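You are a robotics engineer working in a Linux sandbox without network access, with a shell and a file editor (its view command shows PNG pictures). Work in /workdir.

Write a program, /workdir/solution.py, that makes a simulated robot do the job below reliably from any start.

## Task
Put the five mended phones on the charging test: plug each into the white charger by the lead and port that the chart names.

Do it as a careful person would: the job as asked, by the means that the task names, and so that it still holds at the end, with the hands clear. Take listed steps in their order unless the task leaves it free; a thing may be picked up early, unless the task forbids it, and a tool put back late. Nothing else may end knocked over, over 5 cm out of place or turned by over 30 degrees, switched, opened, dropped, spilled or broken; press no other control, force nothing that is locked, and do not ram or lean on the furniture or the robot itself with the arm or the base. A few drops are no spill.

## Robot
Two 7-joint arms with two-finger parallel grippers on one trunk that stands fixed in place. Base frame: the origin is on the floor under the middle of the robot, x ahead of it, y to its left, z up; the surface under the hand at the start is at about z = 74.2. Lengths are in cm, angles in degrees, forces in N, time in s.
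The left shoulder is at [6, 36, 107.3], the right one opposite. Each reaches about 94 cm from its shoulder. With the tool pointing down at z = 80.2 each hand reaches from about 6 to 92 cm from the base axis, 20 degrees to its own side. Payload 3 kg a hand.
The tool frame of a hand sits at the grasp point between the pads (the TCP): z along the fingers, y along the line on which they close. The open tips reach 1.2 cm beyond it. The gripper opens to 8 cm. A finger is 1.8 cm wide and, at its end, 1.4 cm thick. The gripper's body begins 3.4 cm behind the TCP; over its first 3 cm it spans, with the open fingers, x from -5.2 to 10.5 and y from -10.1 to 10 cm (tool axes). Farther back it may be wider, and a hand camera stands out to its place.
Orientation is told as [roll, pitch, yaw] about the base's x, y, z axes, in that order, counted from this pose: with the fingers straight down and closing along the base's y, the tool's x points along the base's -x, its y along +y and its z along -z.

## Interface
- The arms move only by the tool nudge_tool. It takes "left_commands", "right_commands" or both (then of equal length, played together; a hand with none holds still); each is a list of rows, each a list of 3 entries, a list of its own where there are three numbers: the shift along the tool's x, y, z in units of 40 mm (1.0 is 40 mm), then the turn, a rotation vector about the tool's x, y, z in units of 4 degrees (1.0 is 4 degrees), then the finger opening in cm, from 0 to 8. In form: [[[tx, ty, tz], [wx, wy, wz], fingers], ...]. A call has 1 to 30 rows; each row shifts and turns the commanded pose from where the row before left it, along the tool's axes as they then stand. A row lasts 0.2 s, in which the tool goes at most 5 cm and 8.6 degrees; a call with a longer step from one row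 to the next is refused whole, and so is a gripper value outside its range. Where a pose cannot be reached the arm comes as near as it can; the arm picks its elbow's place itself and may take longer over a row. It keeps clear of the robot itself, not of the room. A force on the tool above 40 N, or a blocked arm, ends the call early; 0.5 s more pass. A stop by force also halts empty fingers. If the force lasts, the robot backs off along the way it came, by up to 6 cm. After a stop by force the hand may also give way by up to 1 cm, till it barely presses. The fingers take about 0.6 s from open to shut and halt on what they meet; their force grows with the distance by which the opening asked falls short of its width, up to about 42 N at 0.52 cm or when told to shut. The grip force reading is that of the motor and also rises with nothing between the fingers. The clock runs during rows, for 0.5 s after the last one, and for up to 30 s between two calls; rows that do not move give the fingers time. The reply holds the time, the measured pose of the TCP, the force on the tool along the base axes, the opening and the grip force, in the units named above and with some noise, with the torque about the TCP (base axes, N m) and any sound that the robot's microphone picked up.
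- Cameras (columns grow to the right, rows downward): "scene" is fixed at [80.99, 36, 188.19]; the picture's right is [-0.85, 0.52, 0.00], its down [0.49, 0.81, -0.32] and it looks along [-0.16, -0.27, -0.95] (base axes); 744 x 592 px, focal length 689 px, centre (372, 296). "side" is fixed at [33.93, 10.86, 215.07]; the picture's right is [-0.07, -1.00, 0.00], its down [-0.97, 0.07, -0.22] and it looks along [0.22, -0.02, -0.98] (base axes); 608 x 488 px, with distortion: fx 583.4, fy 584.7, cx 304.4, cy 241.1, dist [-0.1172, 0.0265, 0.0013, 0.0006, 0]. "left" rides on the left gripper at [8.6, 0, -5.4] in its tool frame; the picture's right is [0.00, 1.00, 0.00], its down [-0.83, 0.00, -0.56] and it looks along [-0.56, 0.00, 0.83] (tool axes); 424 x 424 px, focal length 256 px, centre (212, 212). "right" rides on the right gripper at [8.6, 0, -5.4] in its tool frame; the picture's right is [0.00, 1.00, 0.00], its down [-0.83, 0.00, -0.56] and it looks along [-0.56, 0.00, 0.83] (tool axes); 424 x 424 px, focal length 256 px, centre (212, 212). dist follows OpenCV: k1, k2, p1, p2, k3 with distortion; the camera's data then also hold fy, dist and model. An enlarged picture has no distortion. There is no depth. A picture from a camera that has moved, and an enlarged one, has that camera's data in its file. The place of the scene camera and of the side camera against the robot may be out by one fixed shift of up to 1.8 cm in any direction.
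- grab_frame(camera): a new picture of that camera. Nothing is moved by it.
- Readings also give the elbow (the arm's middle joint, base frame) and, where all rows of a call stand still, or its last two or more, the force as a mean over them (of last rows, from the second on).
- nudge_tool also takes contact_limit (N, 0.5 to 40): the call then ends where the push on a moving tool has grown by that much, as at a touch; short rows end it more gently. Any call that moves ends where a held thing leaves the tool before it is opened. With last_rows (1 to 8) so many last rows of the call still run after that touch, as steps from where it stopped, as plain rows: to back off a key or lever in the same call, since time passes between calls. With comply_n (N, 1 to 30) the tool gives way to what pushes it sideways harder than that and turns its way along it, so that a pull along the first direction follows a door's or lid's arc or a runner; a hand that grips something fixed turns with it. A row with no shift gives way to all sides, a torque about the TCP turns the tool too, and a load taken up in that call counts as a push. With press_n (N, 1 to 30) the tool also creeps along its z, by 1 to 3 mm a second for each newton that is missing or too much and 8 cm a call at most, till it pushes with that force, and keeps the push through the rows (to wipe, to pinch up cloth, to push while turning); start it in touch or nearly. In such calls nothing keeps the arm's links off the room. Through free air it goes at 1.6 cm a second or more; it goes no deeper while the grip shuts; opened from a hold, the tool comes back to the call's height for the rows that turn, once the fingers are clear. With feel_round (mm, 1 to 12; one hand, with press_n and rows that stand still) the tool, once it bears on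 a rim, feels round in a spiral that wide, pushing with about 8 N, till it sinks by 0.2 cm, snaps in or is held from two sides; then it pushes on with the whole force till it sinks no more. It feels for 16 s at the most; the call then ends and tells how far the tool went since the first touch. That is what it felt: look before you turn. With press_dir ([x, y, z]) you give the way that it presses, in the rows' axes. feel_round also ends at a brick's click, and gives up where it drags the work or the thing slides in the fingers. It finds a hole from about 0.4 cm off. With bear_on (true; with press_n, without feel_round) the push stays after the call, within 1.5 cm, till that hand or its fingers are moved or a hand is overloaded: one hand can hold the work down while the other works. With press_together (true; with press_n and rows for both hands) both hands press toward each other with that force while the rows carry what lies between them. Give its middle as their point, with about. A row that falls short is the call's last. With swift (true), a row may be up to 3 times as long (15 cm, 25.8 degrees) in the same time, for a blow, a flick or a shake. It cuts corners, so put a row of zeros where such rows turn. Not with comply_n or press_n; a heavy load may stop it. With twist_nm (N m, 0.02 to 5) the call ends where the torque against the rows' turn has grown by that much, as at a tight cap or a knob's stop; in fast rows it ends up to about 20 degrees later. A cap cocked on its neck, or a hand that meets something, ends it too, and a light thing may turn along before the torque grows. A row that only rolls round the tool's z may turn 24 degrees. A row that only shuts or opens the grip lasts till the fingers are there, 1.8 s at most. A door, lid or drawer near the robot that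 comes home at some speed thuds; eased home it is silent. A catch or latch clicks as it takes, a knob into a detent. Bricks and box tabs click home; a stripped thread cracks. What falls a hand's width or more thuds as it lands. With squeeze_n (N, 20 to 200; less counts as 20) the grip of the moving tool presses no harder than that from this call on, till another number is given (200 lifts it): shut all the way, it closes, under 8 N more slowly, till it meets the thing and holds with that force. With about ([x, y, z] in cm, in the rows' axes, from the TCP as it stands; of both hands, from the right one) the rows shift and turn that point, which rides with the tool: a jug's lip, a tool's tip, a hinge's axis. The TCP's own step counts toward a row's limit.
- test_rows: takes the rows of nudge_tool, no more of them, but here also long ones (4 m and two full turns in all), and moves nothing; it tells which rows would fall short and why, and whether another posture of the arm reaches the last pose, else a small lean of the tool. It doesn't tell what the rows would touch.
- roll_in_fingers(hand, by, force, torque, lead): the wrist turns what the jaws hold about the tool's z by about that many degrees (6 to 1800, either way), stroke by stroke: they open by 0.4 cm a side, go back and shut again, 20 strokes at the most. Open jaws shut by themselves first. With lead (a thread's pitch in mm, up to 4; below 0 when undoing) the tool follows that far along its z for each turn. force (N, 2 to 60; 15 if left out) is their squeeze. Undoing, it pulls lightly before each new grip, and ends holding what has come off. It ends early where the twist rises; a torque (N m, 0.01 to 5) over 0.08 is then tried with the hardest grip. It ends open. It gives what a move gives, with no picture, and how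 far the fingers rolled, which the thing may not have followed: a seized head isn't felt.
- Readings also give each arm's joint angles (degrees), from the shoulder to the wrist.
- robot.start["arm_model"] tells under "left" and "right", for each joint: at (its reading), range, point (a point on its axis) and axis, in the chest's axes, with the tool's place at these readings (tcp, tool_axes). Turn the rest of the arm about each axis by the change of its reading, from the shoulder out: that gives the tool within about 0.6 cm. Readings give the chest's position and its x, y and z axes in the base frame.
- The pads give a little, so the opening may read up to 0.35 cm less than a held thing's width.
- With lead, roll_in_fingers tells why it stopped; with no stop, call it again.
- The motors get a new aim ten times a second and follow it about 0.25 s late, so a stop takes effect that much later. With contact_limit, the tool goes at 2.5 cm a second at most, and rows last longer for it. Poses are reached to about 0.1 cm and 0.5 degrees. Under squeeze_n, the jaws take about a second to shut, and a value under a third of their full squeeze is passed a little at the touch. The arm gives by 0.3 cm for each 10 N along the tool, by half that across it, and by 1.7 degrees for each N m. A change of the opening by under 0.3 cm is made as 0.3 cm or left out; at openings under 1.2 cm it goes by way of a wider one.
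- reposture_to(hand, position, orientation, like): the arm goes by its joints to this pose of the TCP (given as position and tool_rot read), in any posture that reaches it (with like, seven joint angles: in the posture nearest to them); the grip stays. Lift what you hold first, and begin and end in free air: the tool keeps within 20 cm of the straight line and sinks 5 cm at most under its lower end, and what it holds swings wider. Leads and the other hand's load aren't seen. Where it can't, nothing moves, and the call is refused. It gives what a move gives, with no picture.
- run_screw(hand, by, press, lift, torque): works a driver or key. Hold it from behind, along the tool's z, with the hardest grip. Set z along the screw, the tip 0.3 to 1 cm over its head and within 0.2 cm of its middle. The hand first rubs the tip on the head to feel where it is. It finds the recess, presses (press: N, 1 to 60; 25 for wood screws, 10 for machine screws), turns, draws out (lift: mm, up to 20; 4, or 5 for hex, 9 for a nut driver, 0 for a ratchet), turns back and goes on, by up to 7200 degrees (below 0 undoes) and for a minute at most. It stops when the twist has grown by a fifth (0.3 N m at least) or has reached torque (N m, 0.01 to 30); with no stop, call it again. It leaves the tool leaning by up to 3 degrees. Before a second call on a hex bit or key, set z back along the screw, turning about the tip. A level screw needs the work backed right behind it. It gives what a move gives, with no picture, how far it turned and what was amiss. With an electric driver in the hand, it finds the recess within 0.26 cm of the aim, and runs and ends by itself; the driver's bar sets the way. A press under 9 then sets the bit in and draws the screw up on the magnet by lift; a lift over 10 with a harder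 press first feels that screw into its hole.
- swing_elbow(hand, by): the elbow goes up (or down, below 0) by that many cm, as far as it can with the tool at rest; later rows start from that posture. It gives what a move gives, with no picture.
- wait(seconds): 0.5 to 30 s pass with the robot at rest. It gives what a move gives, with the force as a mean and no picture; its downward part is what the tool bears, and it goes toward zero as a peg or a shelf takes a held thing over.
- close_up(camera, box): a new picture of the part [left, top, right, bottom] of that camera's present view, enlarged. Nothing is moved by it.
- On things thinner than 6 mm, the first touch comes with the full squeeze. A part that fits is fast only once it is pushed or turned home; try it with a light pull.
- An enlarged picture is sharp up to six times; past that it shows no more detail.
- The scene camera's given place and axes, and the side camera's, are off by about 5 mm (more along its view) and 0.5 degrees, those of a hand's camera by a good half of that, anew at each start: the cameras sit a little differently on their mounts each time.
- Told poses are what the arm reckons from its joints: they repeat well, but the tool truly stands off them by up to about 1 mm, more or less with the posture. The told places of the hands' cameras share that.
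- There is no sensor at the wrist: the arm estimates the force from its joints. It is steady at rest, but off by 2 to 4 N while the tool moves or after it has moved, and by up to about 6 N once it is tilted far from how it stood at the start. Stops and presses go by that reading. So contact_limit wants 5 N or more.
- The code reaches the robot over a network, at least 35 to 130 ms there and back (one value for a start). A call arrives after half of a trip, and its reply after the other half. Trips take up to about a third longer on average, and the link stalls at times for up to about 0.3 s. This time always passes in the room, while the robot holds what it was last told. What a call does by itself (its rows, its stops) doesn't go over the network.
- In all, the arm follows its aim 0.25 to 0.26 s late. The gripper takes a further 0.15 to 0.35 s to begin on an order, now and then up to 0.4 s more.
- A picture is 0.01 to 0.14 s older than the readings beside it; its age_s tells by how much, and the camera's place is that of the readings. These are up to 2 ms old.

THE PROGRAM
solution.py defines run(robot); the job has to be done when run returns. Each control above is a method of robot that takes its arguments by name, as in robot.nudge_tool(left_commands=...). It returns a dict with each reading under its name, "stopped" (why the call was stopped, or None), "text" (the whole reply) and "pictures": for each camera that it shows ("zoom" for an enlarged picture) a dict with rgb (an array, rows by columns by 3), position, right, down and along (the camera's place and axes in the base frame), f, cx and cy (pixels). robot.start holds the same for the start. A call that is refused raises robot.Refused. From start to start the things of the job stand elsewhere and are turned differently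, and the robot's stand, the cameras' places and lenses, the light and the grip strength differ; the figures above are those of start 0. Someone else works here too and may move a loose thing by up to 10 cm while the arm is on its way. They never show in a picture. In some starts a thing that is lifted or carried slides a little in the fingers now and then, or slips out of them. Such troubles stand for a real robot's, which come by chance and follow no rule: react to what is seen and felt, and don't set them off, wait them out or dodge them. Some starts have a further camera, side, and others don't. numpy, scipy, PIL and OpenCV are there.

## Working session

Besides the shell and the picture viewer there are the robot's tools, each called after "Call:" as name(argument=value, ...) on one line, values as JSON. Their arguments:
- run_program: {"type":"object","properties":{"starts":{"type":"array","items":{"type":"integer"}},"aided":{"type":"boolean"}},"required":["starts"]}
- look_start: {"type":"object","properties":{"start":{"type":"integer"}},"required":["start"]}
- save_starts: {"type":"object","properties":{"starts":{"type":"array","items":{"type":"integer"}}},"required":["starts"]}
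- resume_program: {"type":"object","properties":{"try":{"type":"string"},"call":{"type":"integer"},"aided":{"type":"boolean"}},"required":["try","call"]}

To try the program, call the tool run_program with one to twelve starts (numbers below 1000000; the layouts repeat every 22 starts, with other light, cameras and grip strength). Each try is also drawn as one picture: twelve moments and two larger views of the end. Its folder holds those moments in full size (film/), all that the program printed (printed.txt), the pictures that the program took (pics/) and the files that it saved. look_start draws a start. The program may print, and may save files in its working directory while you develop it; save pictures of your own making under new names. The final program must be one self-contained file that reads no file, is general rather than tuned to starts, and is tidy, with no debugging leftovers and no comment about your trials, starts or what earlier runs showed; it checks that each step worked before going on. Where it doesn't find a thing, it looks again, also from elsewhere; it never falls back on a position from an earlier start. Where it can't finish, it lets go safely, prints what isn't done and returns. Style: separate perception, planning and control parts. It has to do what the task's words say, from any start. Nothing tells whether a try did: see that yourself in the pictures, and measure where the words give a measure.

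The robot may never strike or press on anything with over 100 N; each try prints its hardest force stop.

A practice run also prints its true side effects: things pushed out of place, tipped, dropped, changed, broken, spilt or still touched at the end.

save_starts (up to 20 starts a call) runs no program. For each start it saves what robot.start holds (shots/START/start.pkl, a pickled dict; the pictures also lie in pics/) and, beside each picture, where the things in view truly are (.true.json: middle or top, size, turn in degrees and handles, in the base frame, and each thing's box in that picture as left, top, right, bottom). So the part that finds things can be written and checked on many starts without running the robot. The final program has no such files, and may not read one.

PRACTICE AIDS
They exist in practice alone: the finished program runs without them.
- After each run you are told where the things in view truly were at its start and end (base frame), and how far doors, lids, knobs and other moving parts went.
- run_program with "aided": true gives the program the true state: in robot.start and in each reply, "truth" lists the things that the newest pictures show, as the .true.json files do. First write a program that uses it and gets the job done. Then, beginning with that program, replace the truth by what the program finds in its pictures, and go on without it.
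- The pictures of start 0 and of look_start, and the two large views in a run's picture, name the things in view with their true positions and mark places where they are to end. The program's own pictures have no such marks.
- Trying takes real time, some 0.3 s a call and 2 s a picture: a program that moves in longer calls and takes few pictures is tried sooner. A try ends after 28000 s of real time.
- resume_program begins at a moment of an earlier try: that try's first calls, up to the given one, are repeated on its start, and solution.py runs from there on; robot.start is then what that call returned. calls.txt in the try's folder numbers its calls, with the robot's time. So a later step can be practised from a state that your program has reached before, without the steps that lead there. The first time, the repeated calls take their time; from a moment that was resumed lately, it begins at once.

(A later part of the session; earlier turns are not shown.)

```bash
                new_axes = tool_axes(*point[3:])
                turn = Rotation.from_matrix(axes.T @ new_axes).as_rotvec(degrees=True)
                rows.append([((point[:3] - position) @ axes / 4).tolist(), (turn / 4).tolist(), self.fingers[hand]])
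                position, axes = point[:3], new_axes
            last = target
        return rows

    def play(self, rows, **options):
        """Play rows on the working hand; gives why they were stopped, or None."""
        for first in range(0, len(rows), 30):
            self.state = self.robot.nudge_tool(**{f"{self.hand}_commands": rows[first:first + 30]}, **options)
            if self.state["stopped"]:
                return self.state["stopped"]
        return None

    def go(self, *targets, stride=4.0, **options):
        stopped = self.play(self.rows(self.hand, targets, stride) + self.still(1), **options)
        if stopped:
            raise Trouble(f"a move was stopped: {stopped}")
        pose, target = self.pose(), targets[-1]
        if np.linalg.norm(pose.position - target.position) > 0.7 or abs(wrap(pose.yaw - target.yaw)) > 4:
            raise Trouble("the hand fell short of a pose")

    def settle(self, target):
        for _ in range(2):
            if np.linalg.norm(self.pose().position - target.position) > 0.05:
                self.go(target)

    def travel(self, target):
        """Go to a pose in free air, above everything on the table."""
        here = self.pose()
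        rise = [here.at(TRAVEL_Z)] if here.position[2] < TRAVEL_Z - 0.5 else []
        drop = [target.at(TRAVEL_Z)] if target.position[2] < TRAVEL_Z - 0.5 else []
        self.go(*rise, *drop, target)

    def rest_both(self):
        rows = {hand: self.rows(hand, [REST[hand]], 4.0) for hand in HANDS}
        count = max(len(part) for part in rows.values()) + 2
        rows = {hand: part + self.still(count - len(part), hand) for hand, part in rows.items()}
        for first in range(0, count, 30):
            self.state = self.robot.nudge_tool(**{f"{hand}_commands": rows[hand][first:first + 30] for hand in HANDS})

    def rest(self):
        if np.linalg.norm(self.pose().position - REST[self.hand].position) > 1:
            self.travel(REST[self.hand])

    def use(self, hand):
        if hand != self.hand:
            self.rest()
            self.hand = hand

    def grip(self, opening):
        """Open or shut the fingers at rest; gives the opening that they come to."""
        self.fingers[self.hand] = opening
        self.play(self.still(4))
        return self.reading("opening")

    def touch_down(self, pose):
        """Sink onto the table under a pose; gives how far above the mat the tips touched."""
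        level = MAT_Z + touch_height(pose.pitch)
        for _ in range(3):
            before = self.pose().position[2]
            rows = self.rows(self.hand, [pose.at(level - MAT_THICKNESS - 0.5)], 0.11)
            if not self.play(rows, contact_limit=7):
                break
            if self.pose().position[2] < level + 0.12 or self.pose().position[2] > before - 0.08:
                break
        return self.pose().position[2] - level

    def press(self, heading, force, **options):
        """Push level along a heading; gives how far the tool went on after it first touched."""
        way = lift(heading_vector(heading), 0)
        self.play(self.still(5), press_n=force, press_dir=(way @ self.pose().axes).tolist(), **options)
        went = re.search(r"since the first touch: \[([^\]]*)\]", self.state["text"])
        return np.array(went.group(1).split(","), float) @ way if went else 0.0


class Eyes:
    """Takes pictures with the working hand's camera, corrected for its mount and its colour cast."""

    def __init__(self, arms):
        self.arms, self.robot = arms, arms.robot
        self.lenses = {hand: View.of(arms.robot.start["pictures"][hand]) for hand in HANDS}
        self.places = {hand: CAMERA_PLACE for hand in HANDS}
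        self.whites = {hand: np.ones(3) for hand in HANDS}

    def take(self, box=None):
        hand = self.arms.hand
        if box is None:
            view = View.of(self.robot.grab_frame(camera=hand)["pictures"][hand])
        else:
            view = View.of(self.robot.close_up(camera=hand, box=[int(edge) for edge in box])["pictures"]["zoom"])
        shift = (self.places[hand] - CAMERA_PLACE) @ CAMERA_AXES.T @ view.axes
        return replace(view, rgb=(view.rgb / self.whites[hand]).astype(np.float32), position=view.position + shift)

    def calibrate(self, opening):
        hand, size = self.arms.hand, len(self.lenses[self.arms.hand].rgb)
        self.whites[hand] = self.whites[hand] * white_of(self.take().rgb)
        self.places[hand] = find_camera_place(self.take(np.array([1, 2, 3, 4]) * size / 4), opening)

    def detailed(self, parts):
        """The whole view, put together from parts by parts enlarged pictures."""
        whole = self.take()
        side = -(-len(whole.rgb) // parts)
        starts = np.round(np.linspace(0, len(whole.rgb) - side, parts))
        return View.joined(whole, [self.take([x, y, x + side, y + side]) for y, x in grid(starts, starts)])

    def close(self, point, radius):
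        """An enlarged picture of what lies within a radius of a point."""
        pose, lens = self.arms.pose(), self.lenses[self.arms.hand]
        local = (point - pose.position) @ pose.axes
        middle = in_tool_frame(lens, self.places[self.arms.hand]).pixels(local)
        half = int(np.clip(radius * lens.focal / np.linalg.norm(local - CAMERA_PLACE), 36, 200))
        x, y = np.clip(middle, half, len(lens.rgb) - half).astype(int)
        return self.take([x - half, y - half, x + half, y + half])


def first_that_works(attempt, options):
    """The result of the first option that gives no trouble."""
    trouble = Trouble("there is no way to try")
    for option in options:
        try:
            return attempt(option)
        except Trouble as error:
            trouble = error
    raise trouble


class Job:
    """The whole job, step by step."""

    ROUNDS = 60
    PUSH = 22.0
    FIRM_PUSH = 27.0

    def __init__(self, robot):
        self.arms = Arms(robot)
        self.eyes = Eyes(self.arms)
        self.reach = self.arms.reach
        self.planner = Planner(self.reach)
        self.station, self.leads = None, []
        self.carrying = False

    # Looking round

    def look_from(self, pose, parts, fingers):
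        self.arms.use(self.reach.best_hand(pose, self.arms.hand))
        self.arms.fingers[self.arms.hand] = fingers
        self.arms.travel(pose)
        return self.eyes.detailed(parts)

    def over_station(self, out, aside, height, pitch):
        return Pose(lift(self.station.place(out, aside), MAT_Z + height), pitch, self.station.heading)

    def calibrate(self):
        def attempt(option):
            opening, pitch = option
            self.arms.go(replace(REST[self.arms.hand], pitch=pitch))
            self.eyes.calibrate(self.arms.grip(opening))

        self.arms.rest_both()
        for hand in HANDS[::-1]:
            self.arms.use(hand)
            first_that_works(attempt, [(3.6, 10.0), (2.4, 25.0), (3.0, -10.0)])

    def find_phones(self):
        places = [(52, 6, 112), (45, 0, 112), (58, 12, 110), (50, -10, 114), (50, 22, 114), (38, 6, 116)]
        poses = [Pose(np.array(place, float), -5.0, 0.0) for place in places]
        return first_that_works(lambda pose: find_station(self.look_from(pose, 2, 8.0)), poses)

    def read_orders(self):
        def numbers(place):
            return find_charger_numbers(self.look_from(self.over_station(*place), 2, 8.0), self.station)

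        def chart(place):
            rows = read_chart(self.look_from(self.over_station(*place), 2, 8.0))
            return match_chart(rows, self.station, glyphs, sockets)

        self.station = self.find_phones()
        glyphs, sockets = first_that_works(numbers, [(12, 0, 22, 0), (15, 4, 26, 0), (10, -4, 20, -5)])
        self.leads = first_that_works(chart, [(15, 0, 30, -35), (13, 6, 30, -38), (13, -6, 30, -38), (20, 0, 34, -32)])

    def next_step(self, kind):
        """Look the table over, from elsewhere too if no good step shows, and choose a step."""
        steps = []
        for out, aside in ((19.5, 0), (21, 17), (21, -17), (33, 0)):
            view = self.look_from(self.over_station(out, aside, 37, 22), 3, 0.0)
            scene = Scene(view, self.station, self.leads)
            step = self.planner.choose(scene, self.station, self.leads, kind, self.arms.hand)
            steps += [step] if step else []
            if step and (step.cost < self.planner.EASY or (step.lead, kind) in scene.plugs and step.cost < 30):
                break
        if not steps:
            raise Trouble(f"no {kind.name} plug that is left can be found and reached")
        return min(steps, key=lambda step: step.cost)

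    # Taking and laying down

    def aim(self, step):
        """Look closely at what is to be grasped, and give the pose that grasps it."""
        hovers = [replace(step.grasp.moved(2, up=10), pitch=0.0), step.grasp.moved(up=10)]
        self.arms.travel(next((pose for pose in hovers if self.reach.margin(step.hand, pose) > 1), hovers[-1]))
        tinted = Tinted(self.eyes.close(lift(step.xy, MAT_Z + 0.4), 4.5), step.lead.colour)
        if step.by_cord:
            xy, heading, score = fit_cord(tinted, step.xy, step.heading)
            grasp = cord_grasp(xy, step.grasp.pitch, step.grasp.yaw + heading - step.heading)
        else:
            plug = fit_plug(tinted, step.kind, step.xy, MAT_Z, 0.8, step.heading, 12)
            grasp, score = lying_grasp(plug), plug.score
        if score < 0.4:
            raise Trouble("the lead is not where it was seen")
        return grasp

    def take(self, step):
        arms = self.arms
        arms.use(step.hand)
        arms.fingers[step.hand] = CORD_OPENING if step.by_cord else step.kind.width + 0.8
        grasp = self.aim(step)
        arms.go(grasp.at(TRAVEL_Z - 1), grasp.moved(up=3))
        arms.go(grasp.moved(up=0.9), stride=0.7, contact_limit=10)
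        if arms.touch_down(grasp) > 0.22:
            raise Trouble("something lies under the fingers")
        arms.go(arms.pose().moved(up=0.02 if step.by_cord else 0.08))
        arms.grip(0.0)
        self.check_hold(step)
        self.carrying = True

    def check_hold(self, step):
        width = CORD_THICKNESS if step.by_cord else step.kind.width
        if not width - 0.3 < self.arms.reading("opening") < width + 0.07:
            raise Trouble(f"the fingers hold {self.arms.reading('opening')} cm, not {width} cm")

    def lay_down(self, goal):
        """Bring what is held down at a pose, drawing it back so that it lies straight."""
        arms = self.arms
        arms.go(goal.moved(up=1.0), stride=0.8, contact_limit=12)
        arms.touch_down(goal)
        self.release(0.8)

    def release(self, room):
        self.carrying = False
        self.arms.grip(max(self.arms.reading("opening") + room, CORD_OPENING))
        self.arms.go(self.arms.pose().moved(up=3), stride=1.0)

    def clear_of_station(self, z):
        """Poses that lift what is held, and take it straight out from the rack if it is near."""
        here = self.arms.pose()
        out, aside = self.station.local(here.position)
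        return here.moved(up=1.5), replace(here, position=lift(self.station.place(max(out, 14), aside), z))

    def shift(self, step):
        back = lift(heading_vector(self.station.heading), 0) * min(step.by_cord, 3)
        above = replace(step.goal, position=step.goal.position + back).moved(up=4.5)
        self.arms.go(*self.clear_of_station(above.position[2]), above, stride=1.5)
        self.check_hold(step)
        self.lay_down(step.goal)

    # Plugging in

    def measure(self, step, port):
        """See the port and the held plug; gives the port and the pose that seats the plug."""
        arms, kind, heading = self.arms, step.kind, self.station.heading
        stage = seated_grasp(kind, port, heading).moved(-kind.metal - 4.5)
        inward = -1 if self.station.local(port)[1] > 0 else 1
        sides = [stage.moved(0, 6.5 * inward, 3), stage.moved(2, 3.5 * inward, 7), stage.moved(-1, -6 * inward, 4)]

        def attempt(side):
            arms.go(side, stride=1.5)
            beside = self.eyes.close(port, 3.0)
            arms.go(stage.moved(up=2), stage, stride=1.5)
            self.check_hold(step)
            found, score = fit_port([self.eyes.close(port, 2.2), beside], kind, port, heading)
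            if score < 0.4:
                raise Trouble("the port does not show")
            return found

        port = first_that_works(attempt, sides)
        pose, (ahead, up) = arms.pose(), hold_of(kind)
        usual = pose.moved(ahead, up=up).position
        tinted = Tinted(self.eyes.close(usual, 1.9), step.lead.colour)
        middle, nose_up, score = fit_held_plug(tinted, kind, usual, pose.yaw)
        if score < 0.1 or abs(nose_up) > 16:
            raise Trouble("the plug sits badly in the fingers")
        level = Pose(port, pose.pitch + nose_up, heading).moved(-kind.length / 2)
        return port, replace(level, position=level.position - level.axes @ pose.axes.T @ (middle - pose.position))

    def plug_in(self, step):
        arms, kind, heading = self.arms, step.kind, self.station.heading
        port = step.lead.port(kind, self.station)
        arms.go(*self.clear_of_station(MAT_Z + (5.5 if kind is LARGE else 7.5)), stride=1.5)
        for search in (4, 6, 6):
            port, seated = self.measure(step, port)
            before = seated.moved(-kind.metal - 0.55)
            arms.go(arms.pose().moved(up=1.5), before.moved(-0.4, up=1.5), before.moved(-0.4), before, stride=1.0)
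            arms.settle(before)
            went = arms.press(heading, self.PUSH, feel_round=search)
            self.check_hold(step)
            if went > 0.45 * kind.metal or "snap" in arms.state["text"]:
                arms.press(heading, self.FIRM_PUSH)
                short = (seated.position - arms.pose().position)[:2] @ heading_vector(heading)
                step.lead.plugged[kind] = port - lift(heading_vector(heading), 0) * min(short + 0.4, 0)
                self.release(0.72)
                return
            arms.go(before.moved(-0.5), before.moved(-3, up=2), stride=0.7)
        raise Trouble("the plug does not go in")

    def push_home(self, lead, plug):
        """Grasp a plug that stands out of its port and push it the rest of the way."""
        arms, kind = self.arms, plug.kind
        grasp = plug_grasp(kind, lift(plug.xy, lead.plugged[kind][2]), self.station.heading)
        arms.use(self.reach.best_hand(grasp, arms.hand))
        arms.fingers[arms.hand] = kind.width + 0.65
        arms.travel(grasp.moved(up=3))
        arms.go(grasp, stride=0.4, contact_limit=8)
        if abs(arms.grip(0.0) - kind.width) < 0.3:
            arms.press(self.station.heading, self.FIRM_PUSH)
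        self.release(0.72)

    def inspect(self, lead, kind):
        """The plug at a port and how far it stands out, seen from the side; or None."""
        port, heading = lead.plugged[kind], self.station.heading
        middle = port - lift(heading_vector(heading), 0) * kind.length / 2
        hand = self.reach.best_hand(seated_grasp(kind, port, heading), self.arms.hand)
        side = -1 if hand == "left" else 1
        self.arms.use(hand)
        self.arms.fingers[hand] = 4.0
        for turn, pitch, ahead in ((90, -5, 2), (60, -15, 2), (30, -15, 1), (0, -15, 0), (0, -15, -3)):
            pose = Pose(middle, pitch, heading + side * turn).moved(ahead, up=11)
            if self.reach.margin(hand, pose) > 1:
                self.arms.travel(pose)
                seen = find_gap(self.eyes.close(middle, 5.0), self.station, lead, kind)
                if seen:
                    return seen
        return None

    def check_plugs(self, kind):
        """Look at each plug of a kind in its port; gives whether all were found fully home."""
        sound = True
        for lead in sorted(self.leads, key=lambda lead: -self.station.local(lead.plugged[kind])[1]):
            seen = self.inspect(lead, kind)
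            if seen is None:
                del lead.plugged[kind]
            elif seen[1] > 0.27:
                self.push_home(lead, seen[0])
            sound &= seen is not None and seen[1] <= 0.27
        return sound

    # The order of the work

    def carry_out(self, step):
        try:
            self.take(step)
            if step.goal:
                self.shift(step)
            else:
                self.plug_in(step)
        except Trouble:
            self.planner.note(step, worked=False)
            raise
        self.planner.note(step, worked=True)

    def let_go(self):
        """Lay down whatever is still held, before the station, and lift the hand."""
        arms = self.arms
        try:
            if self.carrying and arms.reading("opening") > 0.05:
                out, aside = self.station.local(arms.pose().position)
                goal = Pose(lift(self.station.place(max(out, 17), aside), MAT_Z + 1.5), GRASP_PITCH, arms.pose().yaw)
                arms.go(goal.at(arms.pose().position[2] + 1.5), stride=1.0)
                self.lay_down(goal)
        except Trouble as trouble:
            print(f"While laying the lead down: {trouble}")
        if self.carrying or arms.pose().position[2] < PHONE_TOP + 2:
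            self.carrying = False
            arms.grip(max(arms.reading("opening") + 0.7, CORD_OPENING))
            arms.play(arms.rows(arms.hand, [arms.pose().at(TRAVEL_Z)], 1.0))

    def loose_ends(self):
        return [(lead, kind) for kind in KINDS for lead in self.leads if kind not in lead.plugged]

    def work(self):
        """Gives whether all ten plugs were seen to be home at the end."""
        self.calibrate()
        self.read_orders()
        charger_checked = False
        for _ in range(self.ROUNDS):
            loose = self.loose_ends()
            try:
                if loose and loose[0][1] is SMALL and not charger_checked:
                    charger_checked = True
                    self.check_plugs(LARGE)
                elif loose:
                    self.carry_out(self.next_step(loose[0][1]))
                elif self.check_plugs(SMALL) and self.check_plugs(LARGE):
                    return True
            except Trouble as trouble:
                print(f"Trying again: {trouble}")
                self.let_go()
        return False


def run(robot):
    job = Job(robot)
    try:
        done = job.work()
    except (Trouble, robot.Refused) as trouble:
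        print(f"Stopped: {trouble}")
        done = False
        job.let_go()
    try:
        job.arms.rest()
    except Trouble as trouble:
        print(f"The hand did not get to its rest: {trouble}")
    if done:
        print("All five phones are plugged in as the chart says.")
    for lead, kind in job.loose_ends():
        print(f"Not done: the {kind.name} plug of the lead for phone {lead.phone + 1} from the left.")
    if not done and not job.loose_ends():
        print("Not done: the plugs were not all seen to be home.")
E
cat > dev/wrap.py <<'E'


# ---- dev wrapper
import pickle as _pk, time as _tm, traceback as _tb
_LOG=open('log.txt','w'); _N=[0]; _T={}; _JOB=[None]; _CALL=[0]
_NAMES={'green':131,'red':1,'yellow':49,'blue':-137}
def _nm(c):
    c=chroma(c)
    return 'white' if abs(c)<.2 else min(_NAMES,key=lambda n:abs(wrap(np.degrees(np.angle(c))-_NAMES[n])))
def _log(*a):
    j=_JOB[0]; _LOG.write(f"[{_CALL[0]} {j.arms.state['t'] if j else 0:.0f}s] "+' '.join(str(np.round(x,2).tolist()) if isinstance(x,(np.ndarray,np.floating,float)) else str(x) for x in a)+'\n'); _LOG.flush()
def _pack(v):
    k=max(float(v.rgb.max()),1e-3)
    return dict(png=cv2.imencode('.png',np.round(np.clip(v.rgb/k,0,1)*255).astype(np.uint8),[cv2.IMWRITE_PNG_COMPRESSION,1])[1],k=k,position=v.position,axes=v.axes,focal=v.focal,centre=v.centre)
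def _dump(tag,views,**k):
    _N[0]+=1; j=_JOB[0]
    st=j.station and dict(origin=j.station.origin,heading=j.station.heading,phones=[(p.front,p.colour) for p in j.station.phones])
    _pk.dump(dict(k,views=[_pack(v) for v in views],truth=dict(_T),station=st,hand=j.arms.hand,state={a:b for a,b in j.arms.state.items() if a not in('pictures','truth')},call=_CALL[0],
        leads=[(l.colour,l.phone,l.socket,{q.name:p for q,p in l.plugged.items()}) for l in j.leads]),open(f'd{_N[0]:03d}_{tag}.pkl','wb'))
    return f'd{_N[0]:03d}'
def _true(name,kind):
    for n,t in _T.items():
        if name in n and 'plug' in n and ('large' in n)==(kind is LARGE) and t['_call']>=_CALL[0]-1:
            return np.array(t['centre'])-lift(kind.metal/2*heading_vector(t['yaw']+90),0),t['yaw']+90,t['tilt']
class _Robot:
    def __init__(s,r): s.r=r; s.start=r.start; s.Refused=r.Refused
    def __getattr__(s,n):
        f=getattr(s.r,n)
        def g(**k):
            r=f(**k); _CALL[0]+=1
            for t in r.get('truth') or []: _T[t['name']]=dict(t,_call=_CALL[0])
            if n=='nudge_tool':
                h=_JOB[0].arms.hand
                ex=[l[:230] for l in r['text'].split('\n') if not l.startswith(('left_','right_','t:','chest')) and 'joints allow' not in l and l.strip()]
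                o={a:b for a,b in k.items() if 'commands' not in a and a!='press_dir'}
                if ex or 'press_n' in o: _log('   .',h[0],o,r[h+'_position'],r[h+'_tool_rot'],'F',r[h+'_force'],r[h+'_opening'],ex)
            return r
        return g
_T0=Tinted.__init__
def _ti(s,view,colour): _T0(s,view,colour); s.name=_nm(colour); s.colour=colour
Tinted.__init__=_ti
_S0=Scene.__init__
def _sc(s,view,station,leads):
    t=_tm.process_time(); _S0(s,view,station,leads)
    o=[]
    for l in leads:
        for k in KINDS:
            if k in l.plugged: continue
            p=s.plugs.get((l,k)); tr=[t for n,t in _T.items() if _nm(l.colour) in n and 'plug' in n and ('large' in n)==(k is LARGE) and t['_call']>=_CALL[0]-10]
            e=''
            if p and tr:
                d=np.linalg.norm(p.ahead(k.metal/2)-tr[0]['centre'][:2]); a=abs(wrap(p.heading-tr[0]['yaw']-90))
                if d>.7 or a>10: e=f' !ERR {d:.1f} {a:.0f}'
            if not p and tr: e=f" !true {station.local(tr[0]['centre']).round(1)} z{tr[0]['centre'][2]} t{tr[0]['tilt']}"
            o.append(f"{_nm(l.colour)[0]}{k.name[0].upper()}"+(f"({station.local(p.xy)[0]:.0f},{station.local(p.xy)[1]:.0f},{p.heading:.0f}|{p.score:.2f})" if p else '(-)')+e)
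    _log('SCENE',_dump('scene',[view]),' '.join(o),f'cpu{_tm.process_time()-t:.1f}')
Scene.__init__=_sc
_C0=Job.carry_out
def _co(s,step):
    _log('STEP',_nm(step.lead.colour),step.kind.name,step.hand,'cost',float(step.cost),'cord',step.by_cord,'at',s.station.local(step.xy),'pitch/yaw',step.grasp.pitch,round(wrap(step.grasp.yaw)),'goal',step.goal and (s.station.local(step.goal.position).round(1).tolist(),round(wrap(step.goal.yaw))))
    try: _C0(s,step)
    except Trouble as e: _log('TROUBLE',e); raise
Job.carry_out=_co
_A0=Job.aim
def _aim(s,step):
    c0=s.eyes.close; V=[]
    s.eyes.close=lambda *a:(V.append(c0(*a)),V[-1])[1]
    try: g=_A0(s,step)
    finally:
        del s.eyes.close
        if V: d=_dump('aim',V,colour=step.lead.colour,kind=step.kind.name,xy=step.xy,heading=step.heading,by_cord=step.by_cord)
    t=_true(_nm(step.lead.colour),step.kind)
    if t and not step.by_cord:
        q=plug_grasp(step.kind,t[0],t[1]); _log('  aim',d,'err',((g.position-q.position)@tool_axes(0,t[1]+180))[:2],round(wrap(g.yaw-t[1])),'z',t[0][2],'tilt',t[2])
    else: _log('  aim',d)
    return g
Job.aim=_aim
_D0=Arms.touch_down
def _td(s,pose):
    r=_D0(s,pose); _log('  touch',float(r)); return r
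Arms.touch_down=_td
_G0=Arms.grip
def _gr(s,o):
    r=_G0(s,o)
    if o==0: _log('  grip',r,s.reading('grip_force'))
    return r
Arms.grip=_gr
_P0=fit_port
def fit_port(views,kind,near,heading):
    r=_P0(views,kind,near,heading); _log('  port',_dump('port',views,kind=kind.name,near=near,heading=heading),r[0],'moved',r[0]-near,'score',r[1]); return r
_H0=fit_held_plug
def fit_held_plug(ti,kind,near,heading):
    r=_H0(ti,kind,near,heading); t=_true(ti.name,kind)
    _log('  held',_dump('held',[ti.view],colour=ti.colour,kind=kind.name,near=near,heading=heading),r[0]-near,'up',r[1],'score',r[2],*(('true',t[0]-near,'yaw',wrap(t[1]),'tilt',t[2]) if t else ())); return r
_F0=find_gap
def find_gap(view,station,lead,kind):
    r=_F0(view,station,lead,kind); t=_true(_nm(lead.colour),kind)
    _log('  gap',_dump('gap',[view],colour=lead.colour,kind=kind.name),_nm(lead.colour),kind.name,r and (round(float(r[1]),2),round(r[0].score,2)),*(('true',t[0]+[kind.length/2,0,0],'port',lead.plugged[kind]) if t else ())); return r
_J0=Job.__init__
def _ji(s,robot): _J0(s,robot); _JOB[0]=s
Job.__init__=_ji
_R0=Job.read_orders
def _ro(s):
    _R0(s); _log('ORDERS',s.station.origin,s.station.heading,s.station.local([p.front for p in s.station.phones])[:,0],[(_nm(l.colour),int(l.phone),s.station.local(l.socket).round(1).tolist()) for l in s.leads],'cam',[((s.eyes.places[h]-CAMERA_PLACE)@CAMERA_AXES.T).round(2).tolist() for h in HANDS])
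Job.read_orders=_ro
_run0=run
def run(robot):
    t=_tm.time()
    try: _run0(_Robot(robot))
    except Exception:
        _log('CRASH',_tb.format_exc()); print(_tb.format_exc()[-700:])
    _log('END real',round(_tm.time()-t),'cpu',round(_tm.process_time()))
E
cat > dev/build.sh <<'E'
#!/bin/bash
# build.sh [dev]
cd /workdir; cat src/[a-z]_*.py > solution.py
[ "$1" = dev ] && cat dev/wrap.py >> solution.py
python -c "import ast;ast.parse(open('solution.py').read())" && python -m pyflakes solution.py 2>/dev/null | head; wc -l solution.py
E
chmod +x dev/build.sh; dev/build.sh dev; cat > dev/t3.py <<'E'
from t_leads import *
start=pickle.load(open('/workdir/shots/0/start.pkl','rb'))
for s in S17:
    v,d=get(s,'station'); st=find_station(v)
    gl,ports=find_charger_numbers(get(s,'charger')[0],st); leads=match_chart(read_chart(get(s,'chart')[0]),st,gl,ports)
    t0=time.time(); sc=Scene(get(s,'survey')[0],st,leads); t1=time.time()
    pl=Planner(Reach(start)); 
    for i,l in enumerate(leads):
        t2=time.time(); pl.scene=sc
        step=pl.choose(sc,st,[l],LARGE,'left')
        print(s,list(COL)[i],step and (round(step.cost,1),step.hand,step.by_cord,st.local(step.xy).round(0).tolist(),step.grasp.pitch,round(step.grasp.yaw),step.goal and (st.local(step.goal.position).round(0).tolist(),round(step.goal.yaw))),round(time.time()-t2,1))
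    print(round(t1-t0,1))
E
cd dev; python t3.py
```

```text
1613 solution.py
23 green (np.float64(14.3), 'left', np.float64(2.0), [3.0, 25.0], 0.0, -89, ([19.0, 13.0], 0)) 0.1
23 red (np.float64(0.9), 'left', 0.0, [18.0, 20.0], -15.0, -98, None) 0.0
23 yellow (np.float64(1.1), 'left', 0.0, [23.0, 8.0], -15.0, 71, None) 0.0
23 white (np.float64(14.3), 'right', np.float64(3.0), [29.0, -12.0], 0.0, 100, ([26.0, -15.0], 0)) 0.1
23 blue (np.float64(13.4), 'right', np.float64(2.0), [13.0, -13.0], -15.0, 96, ([19.0, -13.0], 0)) 0.1
5.3
25 green (np.float64(13.3), 'left', np.float64(2.0), [4.0, 26.0], -15.0, -116, ([22.0, 23.0], 0)) 0.1
25 red (np.float64(1.4), 'left', 0.0, [28.0, 4.0], -15.0, -68, None) 0.0
25 yellow (np.float64(13.3), 'left', np.float64(4.0), [15.0, 9.0], -15.0, 71, ([24.0, 13.0], 0)) 0.1
25 white (np.float64(1.2), 'left', 0.0, [24.0, -11.0], -15.0, 52, None) 0.0
25 blue (np.float64(20.7), 'left', np.float64(14.0), [9.0, -23.0], -15.0, 321, ([33.0, -21.0], 180)) 0.1
5.1
27 green (np.float64(0.4), 'left', 0.0, [6.0, 18.0], -15.0, -57, None) 0.0
27 red (np.float64(2.0), 'left', 0.0, [19.0, 18.0], -15.0, -98, None) 0.0
27 yellow (np.float64(0.8), 'left', 0.0, [15.0, 11.0], -15.0, 58, None) 0.0
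27 white (np.float64(13.7), 'right', np.float64(2.0), [17.0, -9.0], 0.0, 88, ([25.0, -12.0], 0)) 0.1
27 blue (np.float64(15.9), 'right', np.float64(6.0), [12.0, -24.0], 0.0, 94, ([31.0, -26.0], 0)) 0.1
6.2
30 green (np.float64(14.3), 'left', np.float64(4.0), [4.0, 24.0], -15.0, -105, ([24.0, 7.0], 0)) 0.1
30 red (np.float64(1.2), 'left', 0.0, [25.0, 14.0], -15.0, -82, None) 0.0
30 yellow (np.float64(10.2), 'right', 0.0, [17.0, -3.0], -15.0, 106, ([18.0, 3.0], 0)) 0.1
30 white (np.float64(3.9), 'left', 0.0, [22.0, -16.0], -15.0, 121, None) 0.0
30 blue (np.float64(2.9), 'left', 0.0, [12.0, -19.0], -15.0, 54, None) 0.0
6.1
34 green (np.float64(13.3), 'left', np.float64(2.0), [4.0, 24.0], 0.0, -82, ([22.0, 22.0], 0)) 0.1
34 red (np.float64(1.5), 'left', 0.0, [29.0, 3.0], -15.0, -87, None) 0.0
34 yellow (np.float64(14.7), 'left', np.float64(7.0), [16.0, 5.0], -15.0, 72, ([26.0, 10.0], 0)) 0.1
34 white (np.float64(1.3), 'right', 0.0, [17.0, -22.0], -15.0, 115, None) 0.0
34 blue (np.float64(14.0), 'right', np.float64(3.0), [6.0, -23.0], -15.0, 98, ([23.0, -12.0], 0)) 0.1
5.6
39 green (np.float64(3.4), 'left', 0.0, [13.0, 15.0], -15.0, -64, None) 0.0
39 red (np.float64(1.9), 'left', 0.0, [24.0, 16.0], -15.0, -114, None) 0.0
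39 yellow (np.float64(41.0), 'right', np.float64(12.0), [14.0, -14.0], -15.0, 108, ([32.0, 5.0], 0)) 0.1
39 white (np.float64(17.5), 'right', np.float64(10.0), [19.0, -30.0], 0.0, 79, ([37.0, -18.0], 0)) 0.1
39 blue (np.float64(40.8), 'left', np.float64(15.0), [16.0, -29.0], 0.0, 324, ([40.0, -11.0], 180)) 0.1
7.6
41 green (np.float64(14.5), 'left', np.float64(3.0), [6.0, 26.0], -15.0, -119, ([28.0, 28.0], 0)) 0.1
41 red (np.float64(0.9), 'left', 0.0, [17.0, 14.0], -15.0, -102, None) 0.0
41 yellow (np.float64(13.0), 'right', np.float64(2.0), [16.0, -3.0], -15.0, 76, ([22.0, -3.0], 0)) 0.1
41 white (np.float64(2.8), 'left', 0.0, [24.0, -14.0], -15.0, 121, None) 0.0
41 blue (np.float64(1.5), 'right', 0.0, [12.0, -19.0], -15.0, 70, None) 0.0
5.7
42 green (np.float64(0.6), 'left', 0.0, [12.0, 18.0], -15.0, -101, None) 0.0
42 red (np.float64(1.5), 'left', 0.0, [29.0, 3.0], -15.0, -51, None) 0.0
42 yellow (np.float64(1.8), 'left', 0.0, [21.0, -4.0], -15.0, 125, None) 0.0
42 white (np.float64(13.0), 'left', np.float64(2.0), [21.0, -33.0], 0.0, -91, ([23.0, -28.0], 0)) 0.1
42 blue (np.float64(14.8), 'right', np.float64(3.0), [11.0, -20.0], 0.0, 96, ([21.0, 6.0], 0)) 0.1
6.1
```

```bash
cd /workdir; ls; ls src dev runs | head -100; wc -l src/*.py dev/*.py; cat dev/build.sh
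```

```text
dev
pics
runs
shots
solution.py
src
start0
v
dev:
aided.py
base.py
build.sh
fing.py
geo1.py
lib.py
mont.py
ortho.py
show.py
t2.py
t3.py
t_leads.py
t_station.py
tile.py
tr.py
wrap.py
ww.py

runs:
003_start0
004_start0
005_start0
006_start0
007_start0
007_start1
007_start10
007_start2
007_start3
007_start4
007_start5
007_start6
007_start7
007_start8
007_start9
008_start11
008_start12
008_start13
008_start14
008_start15
008_start16
008_start17
008_start18
008_start19
008_start20
008_start21
009_start0
010_start0
011_start0
012_start12
013_start0
014_start12
015_start12
016_start12
017_start23
017_start25
017_start27
017_start30
017_start34
017_start39
017_start41
017_start42

src:
a_head.py
b_view.py
c_station.py
d_leads.py
e_close.py
f_plan.py
g_control.py
  121 src/a_head.py
  127 src/b_view.py
  205 src/c_station.py
  247 src/d_leads.py
   90 src/e_close.py
  258 src/f_plan.py
  453 src/g_control.py
   86 dev/aided.py
   86 dev/base.py
   40 dev/fing.py
   37 dev/geo1.py
   19 dev/lib.py
   12 dev/mont.py
   16 dev/ortho.py
    9 dev/show.py
   13 dev/t2.py
   12 dev/t3.py
   31 dev/t_leads.py
   18 dev/t_station.py
   13 dev/tile.py
   18 dev/tr.py
  112 dev/wrap.py
    8 dev/ww.py
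 2031 total
#!/bin/bash
# build.sh [dev]
cd /workdir; cat src/[a-z]_*.py > solution.py
[ "$1" = dev ] && cat dev/wrap.py >> solution.py
python -c "import ast;ast.parse(open('solution.py').read())" && python -m pyflakes solution.py 2>/dev/null | head; wc -l solution.py
```

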